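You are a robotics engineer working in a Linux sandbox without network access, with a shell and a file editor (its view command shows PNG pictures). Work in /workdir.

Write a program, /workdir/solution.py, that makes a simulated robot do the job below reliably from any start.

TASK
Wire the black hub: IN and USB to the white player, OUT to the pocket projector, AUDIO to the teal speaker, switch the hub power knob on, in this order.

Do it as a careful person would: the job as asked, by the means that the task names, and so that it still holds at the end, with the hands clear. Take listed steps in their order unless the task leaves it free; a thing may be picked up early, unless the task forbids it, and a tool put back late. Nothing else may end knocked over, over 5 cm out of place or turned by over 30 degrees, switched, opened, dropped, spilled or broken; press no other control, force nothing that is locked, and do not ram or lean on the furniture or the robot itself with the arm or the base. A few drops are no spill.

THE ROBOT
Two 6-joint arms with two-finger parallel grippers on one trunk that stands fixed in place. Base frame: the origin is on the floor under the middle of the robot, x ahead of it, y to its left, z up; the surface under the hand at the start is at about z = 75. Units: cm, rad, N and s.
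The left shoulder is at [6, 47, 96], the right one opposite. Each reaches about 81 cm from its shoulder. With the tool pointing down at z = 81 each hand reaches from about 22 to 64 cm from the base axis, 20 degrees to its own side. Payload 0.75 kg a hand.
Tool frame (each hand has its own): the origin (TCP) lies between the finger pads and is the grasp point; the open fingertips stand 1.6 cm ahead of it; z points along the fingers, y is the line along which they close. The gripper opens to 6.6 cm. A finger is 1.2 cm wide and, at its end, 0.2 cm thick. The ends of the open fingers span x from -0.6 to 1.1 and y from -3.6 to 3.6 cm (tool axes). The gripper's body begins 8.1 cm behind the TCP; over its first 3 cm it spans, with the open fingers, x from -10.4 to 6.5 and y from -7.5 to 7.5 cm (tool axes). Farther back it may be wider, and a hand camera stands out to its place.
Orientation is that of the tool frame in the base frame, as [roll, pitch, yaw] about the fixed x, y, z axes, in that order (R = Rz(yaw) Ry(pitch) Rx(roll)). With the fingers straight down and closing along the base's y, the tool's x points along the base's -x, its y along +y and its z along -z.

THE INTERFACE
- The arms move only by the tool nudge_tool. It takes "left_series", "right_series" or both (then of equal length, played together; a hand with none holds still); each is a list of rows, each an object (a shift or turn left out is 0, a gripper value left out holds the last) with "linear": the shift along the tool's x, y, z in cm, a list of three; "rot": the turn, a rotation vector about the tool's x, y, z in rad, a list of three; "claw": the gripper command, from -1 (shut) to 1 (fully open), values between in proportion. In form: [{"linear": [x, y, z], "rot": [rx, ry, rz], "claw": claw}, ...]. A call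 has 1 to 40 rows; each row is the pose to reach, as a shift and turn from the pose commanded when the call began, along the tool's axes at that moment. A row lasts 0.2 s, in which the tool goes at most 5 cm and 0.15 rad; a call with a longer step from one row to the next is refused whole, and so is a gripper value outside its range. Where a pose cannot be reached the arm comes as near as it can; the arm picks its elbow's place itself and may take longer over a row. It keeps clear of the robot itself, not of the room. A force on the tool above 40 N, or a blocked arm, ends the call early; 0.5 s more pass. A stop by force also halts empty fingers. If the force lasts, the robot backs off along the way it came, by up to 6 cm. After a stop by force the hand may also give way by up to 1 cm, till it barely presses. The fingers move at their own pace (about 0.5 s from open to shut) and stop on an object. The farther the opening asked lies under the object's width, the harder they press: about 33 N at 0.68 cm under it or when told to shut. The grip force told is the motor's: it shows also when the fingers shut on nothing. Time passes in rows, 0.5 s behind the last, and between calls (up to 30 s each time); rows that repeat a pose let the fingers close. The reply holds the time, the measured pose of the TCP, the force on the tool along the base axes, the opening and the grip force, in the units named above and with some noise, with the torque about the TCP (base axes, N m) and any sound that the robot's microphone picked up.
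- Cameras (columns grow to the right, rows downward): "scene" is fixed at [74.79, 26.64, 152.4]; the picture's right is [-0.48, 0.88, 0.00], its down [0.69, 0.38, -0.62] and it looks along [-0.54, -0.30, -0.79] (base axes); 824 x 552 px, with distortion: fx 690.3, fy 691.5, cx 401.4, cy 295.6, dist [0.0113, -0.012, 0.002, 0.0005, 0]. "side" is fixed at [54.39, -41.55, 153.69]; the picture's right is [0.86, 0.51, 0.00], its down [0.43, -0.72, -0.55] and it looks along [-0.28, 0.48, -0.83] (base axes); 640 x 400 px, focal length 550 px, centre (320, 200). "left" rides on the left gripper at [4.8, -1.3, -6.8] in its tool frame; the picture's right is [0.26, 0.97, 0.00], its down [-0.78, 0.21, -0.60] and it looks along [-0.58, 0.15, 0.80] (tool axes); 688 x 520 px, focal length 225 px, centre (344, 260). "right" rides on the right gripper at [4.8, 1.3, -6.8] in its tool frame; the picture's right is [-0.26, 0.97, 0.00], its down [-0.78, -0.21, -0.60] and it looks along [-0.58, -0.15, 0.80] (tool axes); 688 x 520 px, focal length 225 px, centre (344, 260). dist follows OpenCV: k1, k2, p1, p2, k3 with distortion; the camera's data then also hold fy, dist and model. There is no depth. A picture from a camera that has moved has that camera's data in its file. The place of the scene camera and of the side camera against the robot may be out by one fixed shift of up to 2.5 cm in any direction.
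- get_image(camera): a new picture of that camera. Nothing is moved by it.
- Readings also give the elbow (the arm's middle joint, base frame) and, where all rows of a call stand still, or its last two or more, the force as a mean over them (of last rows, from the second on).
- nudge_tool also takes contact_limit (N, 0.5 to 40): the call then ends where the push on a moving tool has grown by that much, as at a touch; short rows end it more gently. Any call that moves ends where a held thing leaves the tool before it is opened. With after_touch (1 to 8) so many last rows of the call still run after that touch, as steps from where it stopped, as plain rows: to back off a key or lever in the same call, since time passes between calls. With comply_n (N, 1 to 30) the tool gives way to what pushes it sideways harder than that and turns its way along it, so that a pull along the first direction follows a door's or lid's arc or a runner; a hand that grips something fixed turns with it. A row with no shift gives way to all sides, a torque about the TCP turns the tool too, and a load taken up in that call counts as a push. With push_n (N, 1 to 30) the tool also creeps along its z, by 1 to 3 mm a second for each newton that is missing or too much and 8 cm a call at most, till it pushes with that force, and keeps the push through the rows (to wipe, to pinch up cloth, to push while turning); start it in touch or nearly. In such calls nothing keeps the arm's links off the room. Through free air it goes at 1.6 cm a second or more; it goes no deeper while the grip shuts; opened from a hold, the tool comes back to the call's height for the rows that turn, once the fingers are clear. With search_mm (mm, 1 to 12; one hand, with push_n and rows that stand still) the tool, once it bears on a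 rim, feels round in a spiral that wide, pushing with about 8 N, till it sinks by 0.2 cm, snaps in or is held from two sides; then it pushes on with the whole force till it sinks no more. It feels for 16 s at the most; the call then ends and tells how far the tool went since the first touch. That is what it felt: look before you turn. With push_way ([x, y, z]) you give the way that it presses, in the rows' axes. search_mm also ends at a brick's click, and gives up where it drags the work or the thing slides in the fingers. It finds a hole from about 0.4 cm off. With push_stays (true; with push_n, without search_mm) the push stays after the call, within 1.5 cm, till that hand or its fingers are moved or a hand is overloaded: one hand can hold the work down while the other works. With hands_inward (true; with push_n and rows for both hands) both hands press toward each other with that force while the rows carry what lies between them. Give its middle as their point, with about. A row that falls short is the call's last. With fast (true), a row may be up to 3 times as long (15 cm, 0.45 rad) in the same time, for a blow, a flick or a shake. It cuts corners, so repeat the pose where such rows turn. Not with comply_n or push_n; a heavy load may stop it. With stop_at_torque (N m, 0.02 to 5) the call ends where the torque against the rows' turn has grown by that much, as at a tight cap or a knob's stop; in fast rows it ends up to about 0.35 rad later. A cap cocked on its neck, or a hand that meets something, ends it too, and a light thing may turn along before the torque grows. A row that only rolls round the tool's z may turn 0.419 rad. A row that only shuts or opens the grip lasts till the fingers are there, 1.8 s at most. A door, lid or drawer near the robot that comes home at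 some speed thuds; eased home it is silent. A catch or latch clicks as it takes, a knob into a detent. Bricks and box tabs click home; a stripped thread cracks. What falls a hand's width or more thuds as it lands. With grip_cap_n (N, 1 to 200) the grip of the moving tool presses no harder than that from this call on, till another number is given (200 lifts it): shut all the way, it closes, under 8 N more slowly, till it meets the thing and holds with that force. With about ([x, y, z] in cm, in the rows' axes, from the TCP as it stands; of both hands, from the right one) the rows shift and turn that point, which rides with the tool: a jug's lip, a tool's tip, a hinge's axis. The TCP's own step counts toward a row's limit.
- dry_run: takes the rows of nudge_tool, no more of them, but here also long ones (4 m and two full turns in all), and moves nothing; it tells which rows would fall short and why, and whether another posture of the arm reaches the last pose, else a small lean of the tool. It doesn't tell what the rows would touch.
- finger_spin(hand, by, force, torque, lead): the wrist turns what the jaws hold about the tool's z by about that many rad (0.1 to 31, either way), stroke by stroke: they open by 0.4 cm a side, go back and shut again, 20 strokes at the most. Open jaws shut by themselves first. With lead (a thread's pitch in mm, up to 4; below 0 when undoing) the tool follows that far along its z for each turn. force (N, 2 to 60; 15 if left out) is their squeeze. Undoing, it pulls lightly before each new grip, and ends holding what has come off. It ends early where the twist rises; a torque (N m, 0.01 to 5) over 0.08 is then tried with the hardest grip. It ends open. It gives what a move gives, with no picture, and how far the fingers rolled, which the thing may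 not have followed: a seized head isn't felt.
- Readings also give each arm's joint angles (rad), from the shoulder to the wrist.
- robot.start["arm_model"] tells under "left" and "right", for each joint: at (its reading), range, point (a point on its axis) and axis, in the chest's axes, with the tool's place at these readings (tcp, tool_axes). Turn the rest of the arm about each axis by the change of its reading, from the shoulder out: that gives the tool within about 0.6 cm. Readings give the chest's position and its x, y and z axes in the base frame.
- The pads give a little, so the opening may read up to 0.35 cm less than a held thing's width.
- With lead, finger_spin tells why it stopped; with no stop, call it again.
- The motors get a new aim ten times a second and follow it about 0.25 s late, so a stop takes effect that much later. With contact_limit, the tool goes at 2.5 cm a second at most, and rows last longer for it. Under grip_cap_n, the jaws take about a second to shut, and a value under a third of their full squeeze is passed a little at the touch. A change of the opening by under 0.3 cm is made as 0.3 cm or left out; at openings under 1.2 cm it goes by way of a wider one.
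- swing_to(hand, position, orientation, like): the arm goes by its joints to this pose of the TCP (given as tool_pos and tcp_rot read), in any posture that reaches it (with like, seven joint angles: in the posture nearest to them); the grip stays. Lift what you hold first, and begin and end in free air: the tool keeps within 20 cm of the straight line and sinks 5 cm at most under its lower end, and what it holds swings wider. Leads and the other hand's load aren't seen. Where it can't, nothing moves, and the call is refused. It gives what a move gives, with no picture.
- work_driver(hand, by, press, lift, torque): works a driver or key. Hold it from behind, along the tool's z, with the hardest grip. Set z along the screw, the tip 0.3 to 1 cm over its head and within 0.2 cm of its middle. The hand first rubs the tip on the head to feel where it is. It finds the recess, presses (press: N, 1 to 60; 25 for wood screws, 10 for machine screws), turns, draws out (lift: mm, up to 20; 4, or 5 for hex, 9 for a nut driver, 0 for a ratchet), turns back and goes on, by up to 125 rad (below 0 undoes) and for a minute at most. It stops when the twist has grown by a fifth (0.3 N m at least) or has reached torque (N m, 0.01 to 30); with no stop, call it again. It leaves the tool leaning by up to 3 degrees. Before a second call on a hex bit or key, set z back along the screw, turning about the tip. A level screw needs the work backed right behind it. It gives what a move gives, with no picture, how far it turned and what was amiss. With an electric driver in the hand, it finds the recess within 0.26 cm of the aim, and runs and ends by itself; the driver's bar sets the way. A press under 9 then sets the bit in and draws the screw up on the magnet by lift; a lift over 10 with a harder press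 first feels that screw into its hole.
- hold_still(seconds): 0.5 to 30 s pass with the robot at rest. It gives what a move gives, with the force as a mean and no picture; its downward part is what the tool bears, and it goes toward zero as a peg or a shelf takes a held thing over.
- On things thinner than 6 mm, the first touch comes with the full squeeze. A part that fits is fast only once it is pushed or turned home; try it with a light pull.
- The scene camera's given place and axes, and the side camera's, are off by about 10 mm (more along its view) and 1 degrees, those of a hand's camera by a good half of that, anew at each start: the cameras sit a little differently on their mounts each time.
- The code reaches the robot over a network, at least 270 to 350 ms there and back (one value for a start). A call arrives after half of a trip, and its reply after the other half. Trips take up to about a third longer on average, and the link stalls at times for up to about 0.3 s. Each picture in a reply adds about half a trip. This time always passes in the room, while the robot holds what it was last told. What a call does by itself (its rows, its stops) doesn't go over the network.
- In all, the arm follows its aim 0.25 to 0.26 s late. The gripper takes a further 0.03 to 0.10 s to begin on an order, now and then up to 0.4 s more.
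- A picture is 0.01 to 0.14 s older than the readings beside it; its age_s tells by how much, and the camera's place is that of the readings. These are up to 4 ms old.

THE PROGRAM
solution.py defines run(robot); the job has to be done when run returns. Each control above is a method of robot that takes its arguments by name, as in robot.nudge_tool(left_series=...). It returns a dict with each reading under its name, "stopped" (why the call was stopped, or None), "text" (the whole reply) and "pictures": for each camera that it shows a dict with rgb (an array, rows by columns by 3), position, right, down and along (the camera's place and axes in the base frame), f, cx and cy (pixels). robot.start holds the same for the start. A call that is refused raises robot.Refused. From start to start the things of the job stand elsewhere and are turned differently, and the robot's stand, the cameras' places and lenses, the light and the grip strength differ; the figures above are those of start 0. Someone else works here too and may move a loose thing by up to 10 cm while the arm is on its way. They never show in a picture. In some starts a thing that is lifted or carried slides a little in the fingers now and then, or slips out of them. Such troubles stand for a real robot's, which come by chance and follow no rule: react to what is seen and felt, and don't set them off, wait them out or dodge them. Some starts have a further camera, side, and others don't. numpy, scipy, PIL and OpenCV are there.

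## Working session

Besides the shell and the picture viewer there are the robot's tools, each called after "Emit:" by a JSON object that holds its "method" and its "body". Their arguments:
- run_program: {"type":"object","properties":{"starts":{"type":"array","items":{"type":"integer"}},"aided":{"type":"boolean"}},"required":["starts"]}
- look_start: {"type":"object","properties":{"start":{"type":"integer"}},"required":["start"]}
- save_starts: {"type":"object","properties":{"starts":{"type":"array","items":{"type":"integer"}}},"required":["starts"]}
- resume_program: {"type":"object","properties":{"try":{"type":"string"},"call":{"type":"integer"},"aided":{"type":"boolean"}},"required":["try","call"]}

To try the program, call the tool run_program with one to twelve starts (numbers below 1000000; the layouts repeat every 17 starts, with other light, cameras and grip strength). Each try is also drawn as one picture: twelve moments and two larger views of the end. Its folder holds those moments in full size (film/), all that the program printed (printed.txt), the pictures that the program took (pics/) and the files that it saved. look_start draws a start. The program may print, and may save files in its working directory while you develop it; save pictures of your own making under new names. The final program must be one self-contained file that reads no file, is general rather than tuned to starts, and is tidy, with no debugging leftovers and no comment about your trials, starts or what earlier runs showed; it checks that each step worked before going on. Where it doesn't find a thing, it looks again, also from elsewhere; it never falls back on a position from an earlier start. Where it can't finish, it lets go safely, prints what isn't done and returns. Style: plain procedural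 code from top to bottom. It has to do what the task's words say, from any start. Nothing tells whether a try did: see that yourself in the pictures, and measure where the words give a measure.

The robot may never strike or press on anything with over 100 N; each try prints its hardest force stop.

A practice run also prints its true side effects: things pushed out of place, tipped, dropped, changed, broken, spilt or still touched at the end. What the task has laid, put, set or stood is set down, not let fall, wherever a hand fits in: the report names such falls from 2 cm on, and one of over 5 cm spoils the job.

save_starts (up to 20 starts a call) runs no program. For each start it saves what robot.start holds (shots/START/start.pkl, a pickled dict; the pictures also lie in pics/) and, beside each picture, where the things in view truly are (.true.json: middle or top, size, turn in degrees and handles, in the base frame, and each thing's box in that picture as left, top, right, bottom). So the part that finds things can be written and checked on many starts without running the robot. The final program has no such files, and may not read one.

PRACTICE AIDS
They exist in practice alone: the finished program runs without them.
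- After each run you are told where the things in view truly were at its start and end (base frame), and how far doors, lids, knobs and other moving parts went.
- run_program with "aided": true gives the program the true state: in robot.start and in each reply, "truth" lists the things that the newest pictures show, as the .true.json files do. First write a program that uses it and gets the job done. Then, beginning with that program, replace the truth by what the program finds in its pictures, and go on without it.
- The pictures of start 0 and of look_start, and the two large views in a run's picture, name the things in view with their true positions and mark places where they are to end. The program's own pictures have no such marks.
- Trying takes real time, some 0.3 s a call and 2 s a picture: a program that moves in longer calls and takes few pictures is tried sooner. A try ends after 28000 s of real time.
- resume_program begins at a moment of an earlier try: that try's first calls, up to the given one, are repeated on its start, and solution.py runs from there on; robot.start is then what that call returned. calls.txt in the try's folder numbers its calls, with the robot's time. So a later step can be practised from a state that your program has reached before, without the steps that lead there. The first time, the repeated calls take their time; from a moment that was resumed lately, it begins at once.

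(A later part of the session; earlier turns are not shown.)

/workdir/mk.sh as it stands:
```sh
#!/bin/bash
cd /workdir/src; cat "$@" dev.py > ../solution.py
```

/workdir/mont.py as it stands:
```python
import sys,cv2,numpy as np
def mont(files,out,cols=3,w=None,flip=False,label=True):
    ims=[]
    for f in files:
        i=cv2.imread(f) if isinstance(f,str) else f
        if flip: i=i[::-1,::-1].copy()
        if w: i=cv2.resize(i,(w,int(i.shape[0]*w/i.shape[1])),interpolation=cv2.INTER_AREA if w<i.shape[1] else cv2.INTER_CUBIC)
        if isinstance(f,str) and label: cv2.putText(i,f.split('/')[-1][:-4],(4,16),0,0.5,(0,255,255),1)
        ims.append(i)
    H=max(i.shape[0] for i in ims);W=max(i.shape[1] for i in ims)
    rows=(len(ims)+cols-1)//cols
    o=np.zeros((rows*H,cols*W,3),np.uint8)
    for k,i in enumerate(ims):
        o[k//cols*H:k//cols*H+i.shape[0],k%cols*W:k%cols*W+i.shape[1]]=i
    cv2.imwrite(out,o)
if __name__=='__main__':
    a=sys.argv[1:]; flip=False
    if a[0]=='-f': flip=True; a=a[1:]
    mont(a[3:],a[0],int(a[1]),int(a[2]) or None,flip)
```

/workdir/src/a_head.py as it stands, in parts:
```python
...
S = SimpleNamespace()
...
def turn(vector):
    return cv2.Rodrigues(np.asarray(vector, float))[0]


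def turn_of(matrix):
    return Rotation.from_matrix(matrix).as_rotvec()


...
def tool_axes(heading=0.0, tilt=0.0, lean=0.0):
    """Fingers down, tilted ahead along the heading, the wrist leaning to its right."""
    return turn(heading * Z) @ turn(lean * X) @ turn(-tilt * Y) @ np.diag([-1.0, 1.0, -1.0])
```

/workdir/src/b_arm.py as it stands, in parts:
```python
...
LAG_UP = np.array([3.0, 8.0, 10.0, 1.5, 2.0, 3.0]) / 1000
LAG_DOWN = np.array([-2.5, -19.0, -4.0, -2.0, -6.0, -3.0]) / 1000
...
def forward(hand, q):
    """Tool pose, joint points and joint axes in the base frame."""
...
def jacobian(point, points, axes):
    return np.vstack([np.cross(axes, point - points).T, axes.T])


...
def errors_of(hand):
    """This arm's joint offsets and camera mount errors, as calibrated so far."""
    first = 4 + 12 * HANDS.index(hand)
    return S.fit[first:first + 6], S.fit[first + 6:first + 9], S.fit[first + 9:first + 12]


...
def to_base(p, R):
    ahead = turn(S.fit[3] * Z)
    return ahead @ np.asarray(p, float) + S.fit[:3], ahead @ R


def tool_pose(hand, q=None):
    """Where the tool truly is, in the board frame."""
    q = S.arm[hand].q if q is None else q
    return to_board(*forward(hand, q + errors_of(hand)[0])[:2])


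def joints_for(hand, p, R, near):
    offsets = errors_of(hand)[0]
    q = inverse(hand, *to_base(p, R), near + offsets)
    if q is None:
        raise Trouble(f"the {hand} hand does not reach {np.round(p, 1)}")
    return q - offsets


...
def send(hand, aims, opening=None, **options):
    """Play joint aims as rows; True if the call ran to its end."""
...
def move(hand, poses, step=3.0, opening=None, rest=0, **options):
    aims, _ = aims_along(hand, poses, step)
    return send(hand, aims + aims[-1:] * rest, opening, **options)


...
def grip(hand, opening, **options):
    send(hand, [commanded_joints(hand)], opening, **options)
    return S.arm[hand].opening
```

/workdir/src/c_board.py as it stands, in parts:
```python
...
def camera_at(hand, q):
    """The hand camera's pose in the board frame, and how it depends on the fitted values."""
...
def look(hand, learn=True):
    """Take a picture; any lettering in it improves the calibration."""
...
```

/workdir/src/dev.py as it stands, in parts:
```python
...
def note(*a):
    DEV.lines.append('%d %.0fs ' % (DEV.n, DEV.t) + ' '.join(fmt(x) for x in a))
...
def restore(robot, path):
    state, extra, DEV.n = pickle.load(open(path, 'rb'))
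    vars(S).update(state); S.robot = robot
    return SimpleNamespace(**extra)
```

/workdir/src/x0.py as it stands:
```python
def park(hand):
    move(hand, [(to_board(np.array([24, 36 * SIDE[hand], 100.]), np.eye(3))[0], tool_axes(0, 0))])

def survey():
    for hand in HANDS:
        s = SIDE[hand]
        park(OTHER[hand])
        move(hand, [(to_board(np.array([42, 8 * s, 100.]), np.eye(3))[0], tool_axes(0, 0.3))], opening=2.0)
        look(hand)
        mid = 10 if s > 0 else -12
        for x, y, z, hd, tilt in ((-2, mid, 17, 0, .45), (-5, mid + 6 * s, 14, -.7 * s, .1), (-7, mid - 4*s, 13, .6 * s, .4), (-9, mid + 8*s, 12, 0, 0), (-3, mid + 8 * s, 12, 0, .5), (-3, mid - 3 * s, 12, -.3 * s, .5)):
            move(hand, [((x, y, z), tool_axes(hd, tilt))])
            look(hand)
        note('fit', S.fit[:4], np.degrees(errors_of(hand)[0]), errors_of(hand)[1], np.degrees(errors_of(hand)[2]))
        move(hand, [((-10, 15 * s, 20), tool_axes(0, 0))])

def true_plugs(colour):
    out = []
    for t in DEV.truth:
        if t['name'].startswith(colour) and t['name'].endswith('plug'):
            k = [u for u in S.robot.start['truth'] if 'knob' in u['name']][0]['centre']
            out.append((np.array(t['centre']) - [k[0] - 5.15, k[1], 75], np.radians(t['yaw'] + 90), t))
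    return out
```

```bash
cd /workdir; ls runs/005_start0/*.pkl; cat > src/x4.py <<'EOF'
STIFF = np.array([63, 210, 220, 60, 110, 11.])
def state(tag, hand, goal, Rg, colour='red', pic=True):
    if pic: look(hand, False)
    p, R = tool_pose(hand)
    note(tag, 'at', p - goal, np.degrees(turn_of(R @ Rg.T)), 'F', S.arm[hand].force, [(e[0].round(2).tolist(), e[2]['yaw'], e[2].get('tilt')) for e in true_plugs(colour) if e[0][2] > 2] if pic else '')

def press_aim(hand, p, R, nose, force):
    arm = S.arm[hand]
    q = joints_for(hand, p, R, arm.q)
    way = joints_for(hand, p + .1 * X, R, q) - q
    _, _, points, axes = forward(hand, q + errors_of(hand)[0])
    J = jacobian(to_base(nose, R)[0], points, axes)[:3] / 100
    mid = (LAG_UP + LAG_DOWN) / 2; half = (LAG_UP - LAG_DOWN) / 2
    return q + mid + half * np.clip(way / 0.001, -1, 1) + J.T @ (turn(S.fit[3] * Z) @ force) / STIFF

def run(robot):
    m = restore(robot, '/workdir/runs/005_start0/mark_ready_64.pkl')
    hand = 'left'; goal = m.goal + [0, -0.1, 0]; Rg = m.Rg
    arm = S.arm[hand]; arm.up, arm.down = LAG_UP.copy(), LAG_DOWN.copy()
    move(hand, [(goal + [-2.2, 0, 0], Rg)], step=.5); state('back', hand, goal, Rg)
    for x in (-1.9, -1.6, -1.3, -1.1, -0.95, -.8):
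        send(hand, [press_aim(hand, goal + x * X, Rg, np.array([0, 2.5, 4.6]), 0 * X)] * 2)
        state('x %.2f' % x, hand, goal, Rg, pic=x > -1.2)
    for f in (2, 4, 6, 8, 10, 12, 14, 16, 18, 20, 22):
        for again in range(4):
            x = (tool_pose(hand)[0] - goal)[0]
            ok = send(hand, [press_aim(hand, goal + (x + .05) * X, Rg, np.array([0, 2.5, 4.6]), f * X)] * 3)
            state('f %.0f' % f, hand, goal, Rg)
            if not ok or (tool_pose(hand)[0] - goal)[0] < x + .04: break
        if not ok: break
    send(hand, [press_aim(hand, *tool_pose(hand), np.array([0, 2.5, 4.6]), k * f * X * ok) for k in (.7, .4, 0, 0)])
    grip(hand, 3.6); state('open', hand, goal, Rg)
    p, R = tool_pose(hand)
    move(hand, [(p + 6 * Z, R)], step=1.5); state('up', hand, goal, Rg)
EOF
./mk.sh a_head.py b_arm.py c_board.py x0.py x4.py
```

```text
runs/005_start0/dev.pkl
runs/005_start0/mark_ready_64.pkl
```

Emit:
{"method": "resume_program", "body": {"try": "005_start0", "call": 64, "aided": true}}

```text
start 0: the program ran to its end; ended at 148 s after 44 calls; force stops 0; side effects: none; picture: runs/007_start0/film.png
truly, at the start (base frame, cm): red video lead middle [35.3, 9.6, 75.3]; red video plug middle [42.0, 20.7, 75.6], turned -22.0 degrees; red video plug middle [38.1, 22.3, 75.6], turned -22.0 degrees; white power lead middle [25.7, 12.5, 75.2]; white power plug middle [32.2, 23.8, 75.5], turned -21.0 degrees; white power plug middle [28.2, 25.3, 75.5], turned -21.0 degrees; blue video lead middle [40.1, -4.0, 75.3]; blue video plug middle [43.2, -16.7, 75.6], turned -176.0 degrees; blue video plug middle [39.0, -17.0, 75.6], turned -176.0 degrees; green audio lead middle [26.8, -8.6, 75.3]; green audio plug middle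 [33.5, -20.1, 75.6], turned -159.0 degrees; green audio plug middle [29.6, -21.6, 75.6], turned -159.0 degrees; hub power knob middle [52.0, 4.0, 82.0], turned to 0.0 degrees (shut 0.0, open 90.0); video lead plug middle [62.0, -7.0, 75.5], turned 0.0 degrees
truly, at the end (base frame, cm): red video lead middle [33.3, 4.7, 76.3]; red video plug middle [39.4, 16.6, 75.6], turned -28.0 degrees; red video plug middle [45.0, 6.5, 79.6], turned -90.0 degrees; white power lead middle [25.7, 12.5, 75.2]; white power plug middle [32.2, 23.8, 75.5], turned -21.0 degrees; white power plug middle [28.2, 25.3, 75.5], turned -21.0 degrees; blue video lead middle [40.1, -4.0, 75.3]; blue video plug middle [43.2, -16.7, 75.6], turned -176.0 degrees; blue video plug middle [39.0, -17.0, 75.6], turned -176.0 degrees; green audio lead middle [26.4, -8.8, 75.3]; green audio plug middle [33.5, -20.1, 75.6], turned -159.0 degrees; green audio plug middle [29.6, -21.6, 75.6], turned -159.0 degrees; hub power knob middle [52.0, 4.0, 82.0], turned to 0.0 degrees (shut 0.0, open 90.0); video lead plug middle [62.0, -7.0, 75.5], turned 0.0 degrees; bit stand middle [67.5, 10.0, 75.8], turned -90.0 degrees; tin lid middle [68.5, 4.5, 77.0], turned -90.0 degrees
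truly, parts that move: hub power knob turns from 0 (shut) to 90 (open) degrees: 0 at the start, 0 to 0 on the way, 0 at the end
cpu 3
```

```bash
cd /workdir; grep -v -E "register|off " runs/007_start0/notes.txt | cut -c1-220; cd runs/007_start0/pics; python3 ../../../mont.py -f ../../../v/a.png 2 700 $(ls *.png | sed -n '3p;8p') $(ls *.png | tail -2)
```

```text
66 103s back at [-2.16 0.09 -0.31] [0.45 0.27 -0.14] F [3.69 -4.21 -1.9] [([-3.85, 2.6, 4.3], -90.0, 90)]
67 104s x -1.90 at [-1.89 0.23 -0.28] [0.24 0.28 -0.03] F [-2 2.6 -0.3] 
68 106s x -1.60 at [-1.63 -0.01 -0.07] [0.25 0.1 -0.03] F [-2.69 4.4 0.7] 
69 107s x -1.30 at [-1.34 0.07 -0.09] [0.31 0.03 -0.12] F [-1.69 3.9 0.7] 
71 108s x -1.10 at [-1.09 0.05 0.01] [0.37 0.09 -0.13] F [-1.89 4.3 1] [([-2.85, 2.5, 4.6], -90.0, 90)]
73 110s x -0.95 at [-0.93 -0.07 0] [0.29 0.05 -0.16] F [-3.8 3.41 2.8] [([-2.65, 2.4, 4.6], -90.0, 90)]
75 112s x -0.80 at [-0.91 -0.09 0] [0.37 0.15 -0.13] F [-3.79 4.81 1.1] [([-2.65, 2.4, 4.6], -90.0, 90)]
77 114s f 2 at [-0.87 -0.08 0.02] [0.2 0.36 -0.01] F [-4.1 0.92 1.84] [([-2.65, 2.4, 4.6], -90.0, 90)]
79 116s f 4 at [-0.85 -0.08 0.01] [0.15 0.34 0.09] F [-7.59 2.12 2.05] [([-2.65, 2.4, 4.6], -90.0, 90)]
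81 118s f 6 at [-0.85 -0.08 0.01] [0.27 0.33 -0.12] F [-10.48 3.44 2.36] [([-2.65, 2.4, 4.6], -90.0, 90)]
83 120s f 8 at [-0.64 -0.02 -0.02] [0.1 0.27 -0.14] F [-8.84 0.85 -0.63] [([-2.45, 2.5, 4.6], -90.0, 90)]
85 122s f 8 at [-0.63 -0.03 -0.01] [0.05 0.3 -0.09] F [-12.25 3.17 2.06] [([-2.35, 2.5, 4.6], -90.0, 90)]
87 124s f 10 at [-0.62 -0.04 -0.01] [0.08 0.33 0.02] F [-13.53 2.54 -0.07] [([-2.35, 2.5, 4.6], -90.0, 90)]
89 126s f 12 at [-0.59 -0.05 -0] [0.07 0.3 0.02] F [-15.73 3.09 0.28] [([-2.35, 2.5, 4.6], -90.0, 90)]
91 128s f 14 at [-0.54 -0.04 -0.01] [0.23 0.31 -0.17] F [-18.64 3.95 -0.18] [([-2.25, 2.5, 4.6], -90.0, 90)]
93 130s f 14 at [-0.52 -0.05 -0.01] [0.18 0.3 -0.09] F [-18.17 1.7 0.74] [([-2.25, 2.5, 4.6], -90.0, 90)]
95 132s f 16 at [-0.48 -0.07 -0.01] [0.11 0.27 0.02] F [-20.97 3.54 -0.05] [([-2.25, 2.5, 4.6], -90.0, 90)]
97 134s f 16 at [-0.45 -0.07 -0.02] [0.08 0.26 0.11] F [-21.07 3.02 1.12] [([-2.25, 2.5, 4.6], -90.0, 90)]
99 137s f 18 at [-0.42 -0.08 -0.02] [0.24 0.29 -0.17] F [-23.24 4.18 -0.04] [([-2.25, 2.5, 4.6], -90.0, 90)]
100 139s TEXT heard: snap
101 139s f 20 at [-0.06 0.01 -0.01] [-0.17 0.09 -0.33] F [-19.38 -0.9 -4.49] [([-1.85, 2.5, 4.6], -90.0, 90)]
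102 141s STOPPED stopped in row 3 (left hand): the arm was blocked; the commanded pose is now the measured one
102 141s TEXT stops so far: 1
102 141s TEXT stopped in row 3 (left hand): the arm was blocked; the commanded pose is now the measured one
103 141s f 20 at [-0.07 0.03 0.01] [-0.04 0.13 -0.16] F [-24.07 3.9 -2.7] [([-1.85, 2.5, 4.6], -90.0, 90)]
104 143s TEXT stops so far: 1
105 144s TEXT stops so far: 1
106 144s open at [-0.03 0.03 0.03] [0.01 0.21 -0.25] F [-2.09 3 0.55] [([-1.85, 2.5, 4.6], -90.0, 90)]
107 147s TEXT stops so far: 1
108 147s up at [0.02 0.15 5.88] [0.35 0.26 0.05] F [0.7 0.3 -2.7] [([-1.85, 2.5, 4.6], -90.0, 90)]
```

View /workdir/v/a.png

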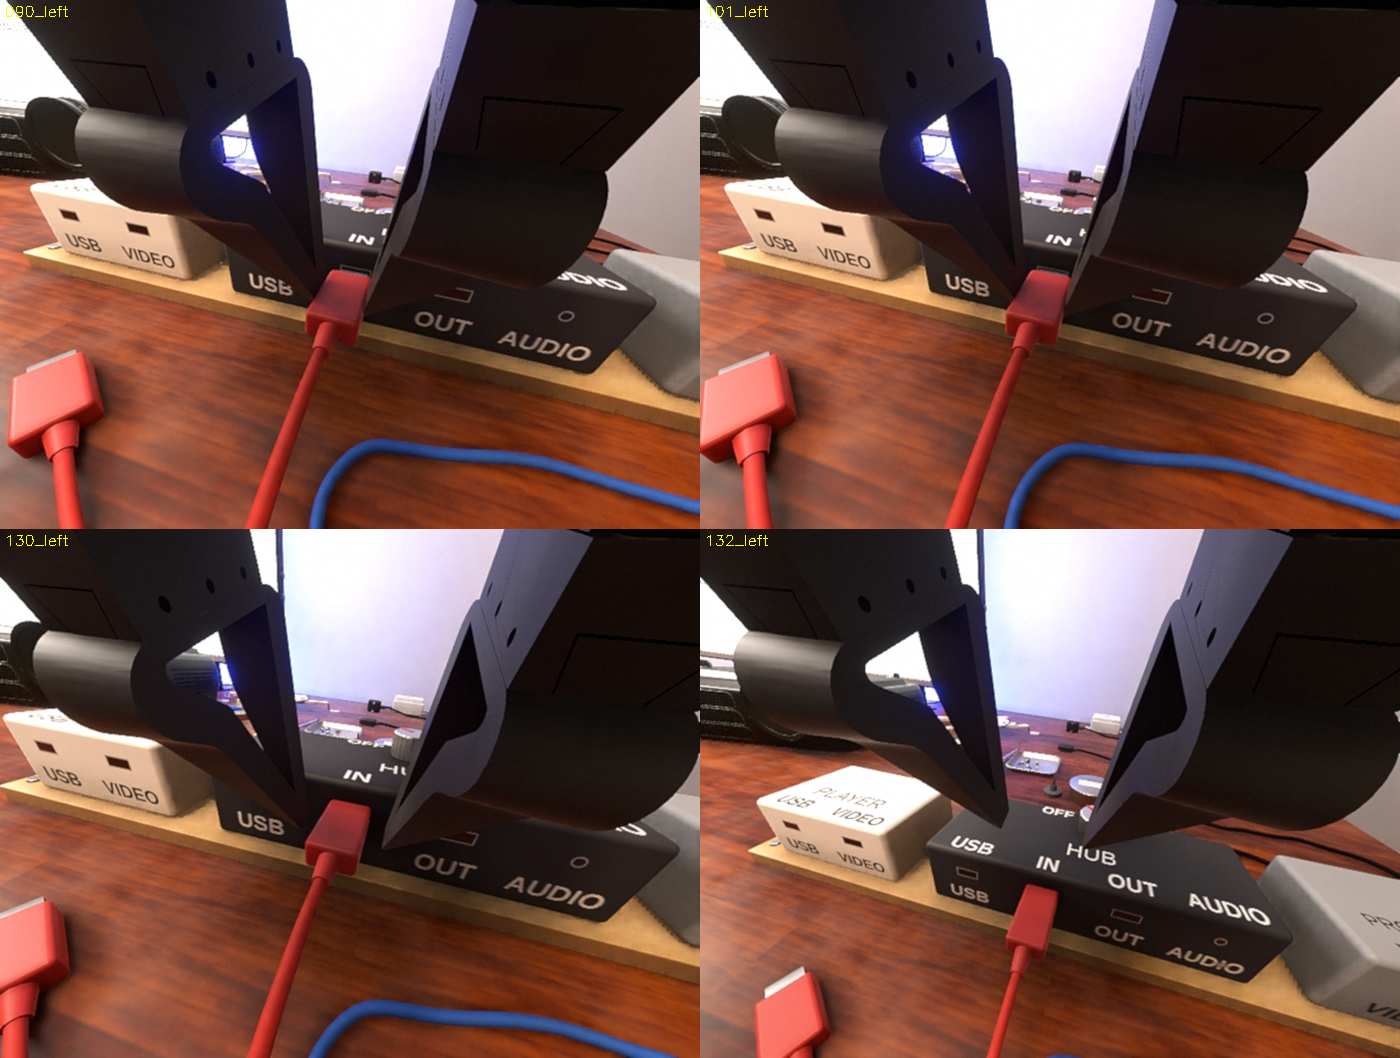

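```bash
cd /workdir; cat > t3.py <<'EOF'
import pickle, numpy as np
src=''.join(open('src/'+f).read() for f in ('a_head.py','b_arm.py','c_board.py'))
exec(src)
np.set_printoptions(precision=3,suppress=True,linewidth=200)
state,extra,n=pickle.load(open('runs/005_start0/mark_ready_64.pkl','rb')); vars(S).update(state)
for r in ('004','005','006'):
    f=pickle.load(open('runs/%s_start0/dev.pkl'%r,'rb'))['fit']; print(f[:4],np.degrees(f[4:10]),f[10:13],np.degrees(f[13:16]),'|',f[22:25])
print(np.sqrt(np.diag(S.doubt)))
for h,q,c,w in S.sightings:
    p,R,_=camera_at(h,q); print(h,c.p,np.sqrt(np.diag(np.linalg.inv(w))),'res',c.p-p,np.degrees(turn_of(c.R@R.T)))
def tcp_cov(hand,doubt,p,R):
    q=joints_for(hand,np.array(p,float),R,S.arm[hand].at); f0=S.fit.copy(); p0=tool_pose(hand,q)[0]; J=[]
    for i in range(len(f0)):
        S.fit=f0.copy(); S.fit[i]+=1e-4; J.append((tool_pose(hand,q)[0]-p0)/1e-4)
    S.fit=f0; J=np.array(J).T; return np.sqrt(np.diag(J@doubt@J.T))
print(tcp_cov('left',S.doubt,(-8,18,2),tool_axes(1.2,.43)),tcp_cov('right',S.doubt,(-8,-18,2),tool_axes(-1.5,.43)))
EOF
python3 t3.py; python3 mont.py v/a.png 5 400 $(for i in $(seq 0 16); do ls shots/$i/pics/*left.png; done)
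```

```text
[47.212  3.878 75.017  0.   ] [-0.007  0.069  0.079  0.163 -1.657 -2.516] [ 0.158 -0.196 -0.548] [ 0.055 -0.463  0.141] | [-0.152  0.317  0.63 ]
[47.22   3.921 75.     0.001] [-0.047  0.017  0.155  0.195 -1.704 -2.514] [ 0.173 -0.192 -0.522] [ 0.011 -0.462  0.14 ] | [-0.149  0.31   0.591]
[47.216  3.837 75.034  0.002] [-0.011 -0.051  0.209  0.236 -1.797 -2.493] [ 0.15  -0.254 -0.515] [-0.084 -0.445  0.147] | [-0.164  0.288  0.631]
[0.079 0.076 0.074 0.002 0.002 0.002 0.003 0.001 0.002 0.01  0.032 0.054 0.057 0.001 0.001 0.01  0.001 0.003 0.004 0.001 0.002 0.01  0.041 0.056 0.067 0.002 0.001 0.01 ]
left [-11.998   2.658  30.37 ] [0.05  0.028 0.033 0.001 0.002 0.001] res [0.04  0.01  0.017] [-0.021  0.074 -0.045]
left [-9.472  8.965 21.042] [0.03  0.028 0.028 0.001 0.002 0.001] res [-0.016 -0.006  0.004] [0.031 0.004 0.01 ]
left [-10.352  18.771  20.614] [0.094 0.035 0.052 0.001 0.005 0.001] res [-0.06  -0.021 -0.029] [ 0.021 -0.193  0.086]
left [-12.332   0.612  17.679] [0.032 0.036 0.035 0.002 0.002 0.002] res [ 0.01  -0.007  0.006] [ 0.027 -0.01  -0.001]
left [-14.017  16.667  19.485] [0.046 0.05  0.043 0.002 0.002 0.002] res [-0.024 -0.035  0.003] [ 0.008 -0.021  0.057]
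left [-10.941  16.546  16.066] [0.031 0.03  0.03  0.001 0.002 0.001] res [-0.035 -0.031 -0.014] [ 0.072 -0.04   0.032]
left [-11.128   7.922  16.297] [0.029 0.026 0.029 0.001 0.002 0.001] res [-0.009 -0.012 -0.015] [-0.008  0.004  0.008]
right [-11.551  -9.412  29.418] [0.041 0.028 0.03  0.001 0.002 0.001] res [0.03  0.031 0.023] [ 0.013  0.052 -0.035]
right [ -9.67  -10.147  20.582] [0.03  0.026 0.027 0.001 0.002 0.001] res [ 0.022  0.    -0.009] [-0.022 -0.018 -0.022]
right [-10.592 -19.844  19.708] [0.048 0.057 0.047 0.002 0.003 0.002] res [ 0.014  0.014 -0.014] [0.005 0.053 0.016]
right [-11.73   -2.862  16.903] [0.031 0.03  0.034 0.001 0.002 0.001] res [-0.011  0.023  0.018] [ 0.019 -0.024 -0.052]
right [-13.654 -18.516  18.173] [1215.754    0.093 1065.544    0.007   78.046    0.006] res [-0.001  0.015 -0.008] [0.057 0.086 0.023]
right [-10.252 -18.483  14.992] [0.027 0.027 0.028 0.001 0.002 0.001] res [-0.049 -0.039  0.001] [-0.032 -0.061  0.003]
right [-10.377  -9.613  15.192] [0.028 0.026 0.029 0.001 0.002 0.001] res [ 0.034 -0.003 -0.005] [-0.021 -0.014  0.005]
left [-14.637  10.349  20.261] [0.037 0.036 0.037 0.001 0.002 0.001] res [-0.021  0.018  0.009] [-0.018  0.018  0.009]
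left [-10.329  10.804  12.732] [0.057 0.041 0.049 0.002 0.004 0.003] res [-0.006 -0.041  0.002] [ 0.023 -0.087  0.089]
left [-13.023   1.247  14.436] [0.031 0.027 0.034 0.001 0.002 0.001] res [ 0.016  0.011 -0.006] [ 0.02  -0.049 -0.037]
left [-12.206   1.351  10.75 ] [0.029 0.029 0.034 0.001 0.002 0.001] res [ 0.026  0.024 -0.003] [ 0.007 -0.013 -0.019]
[0.028 0.022 0.063] [0.037 0.033 0.076]
```

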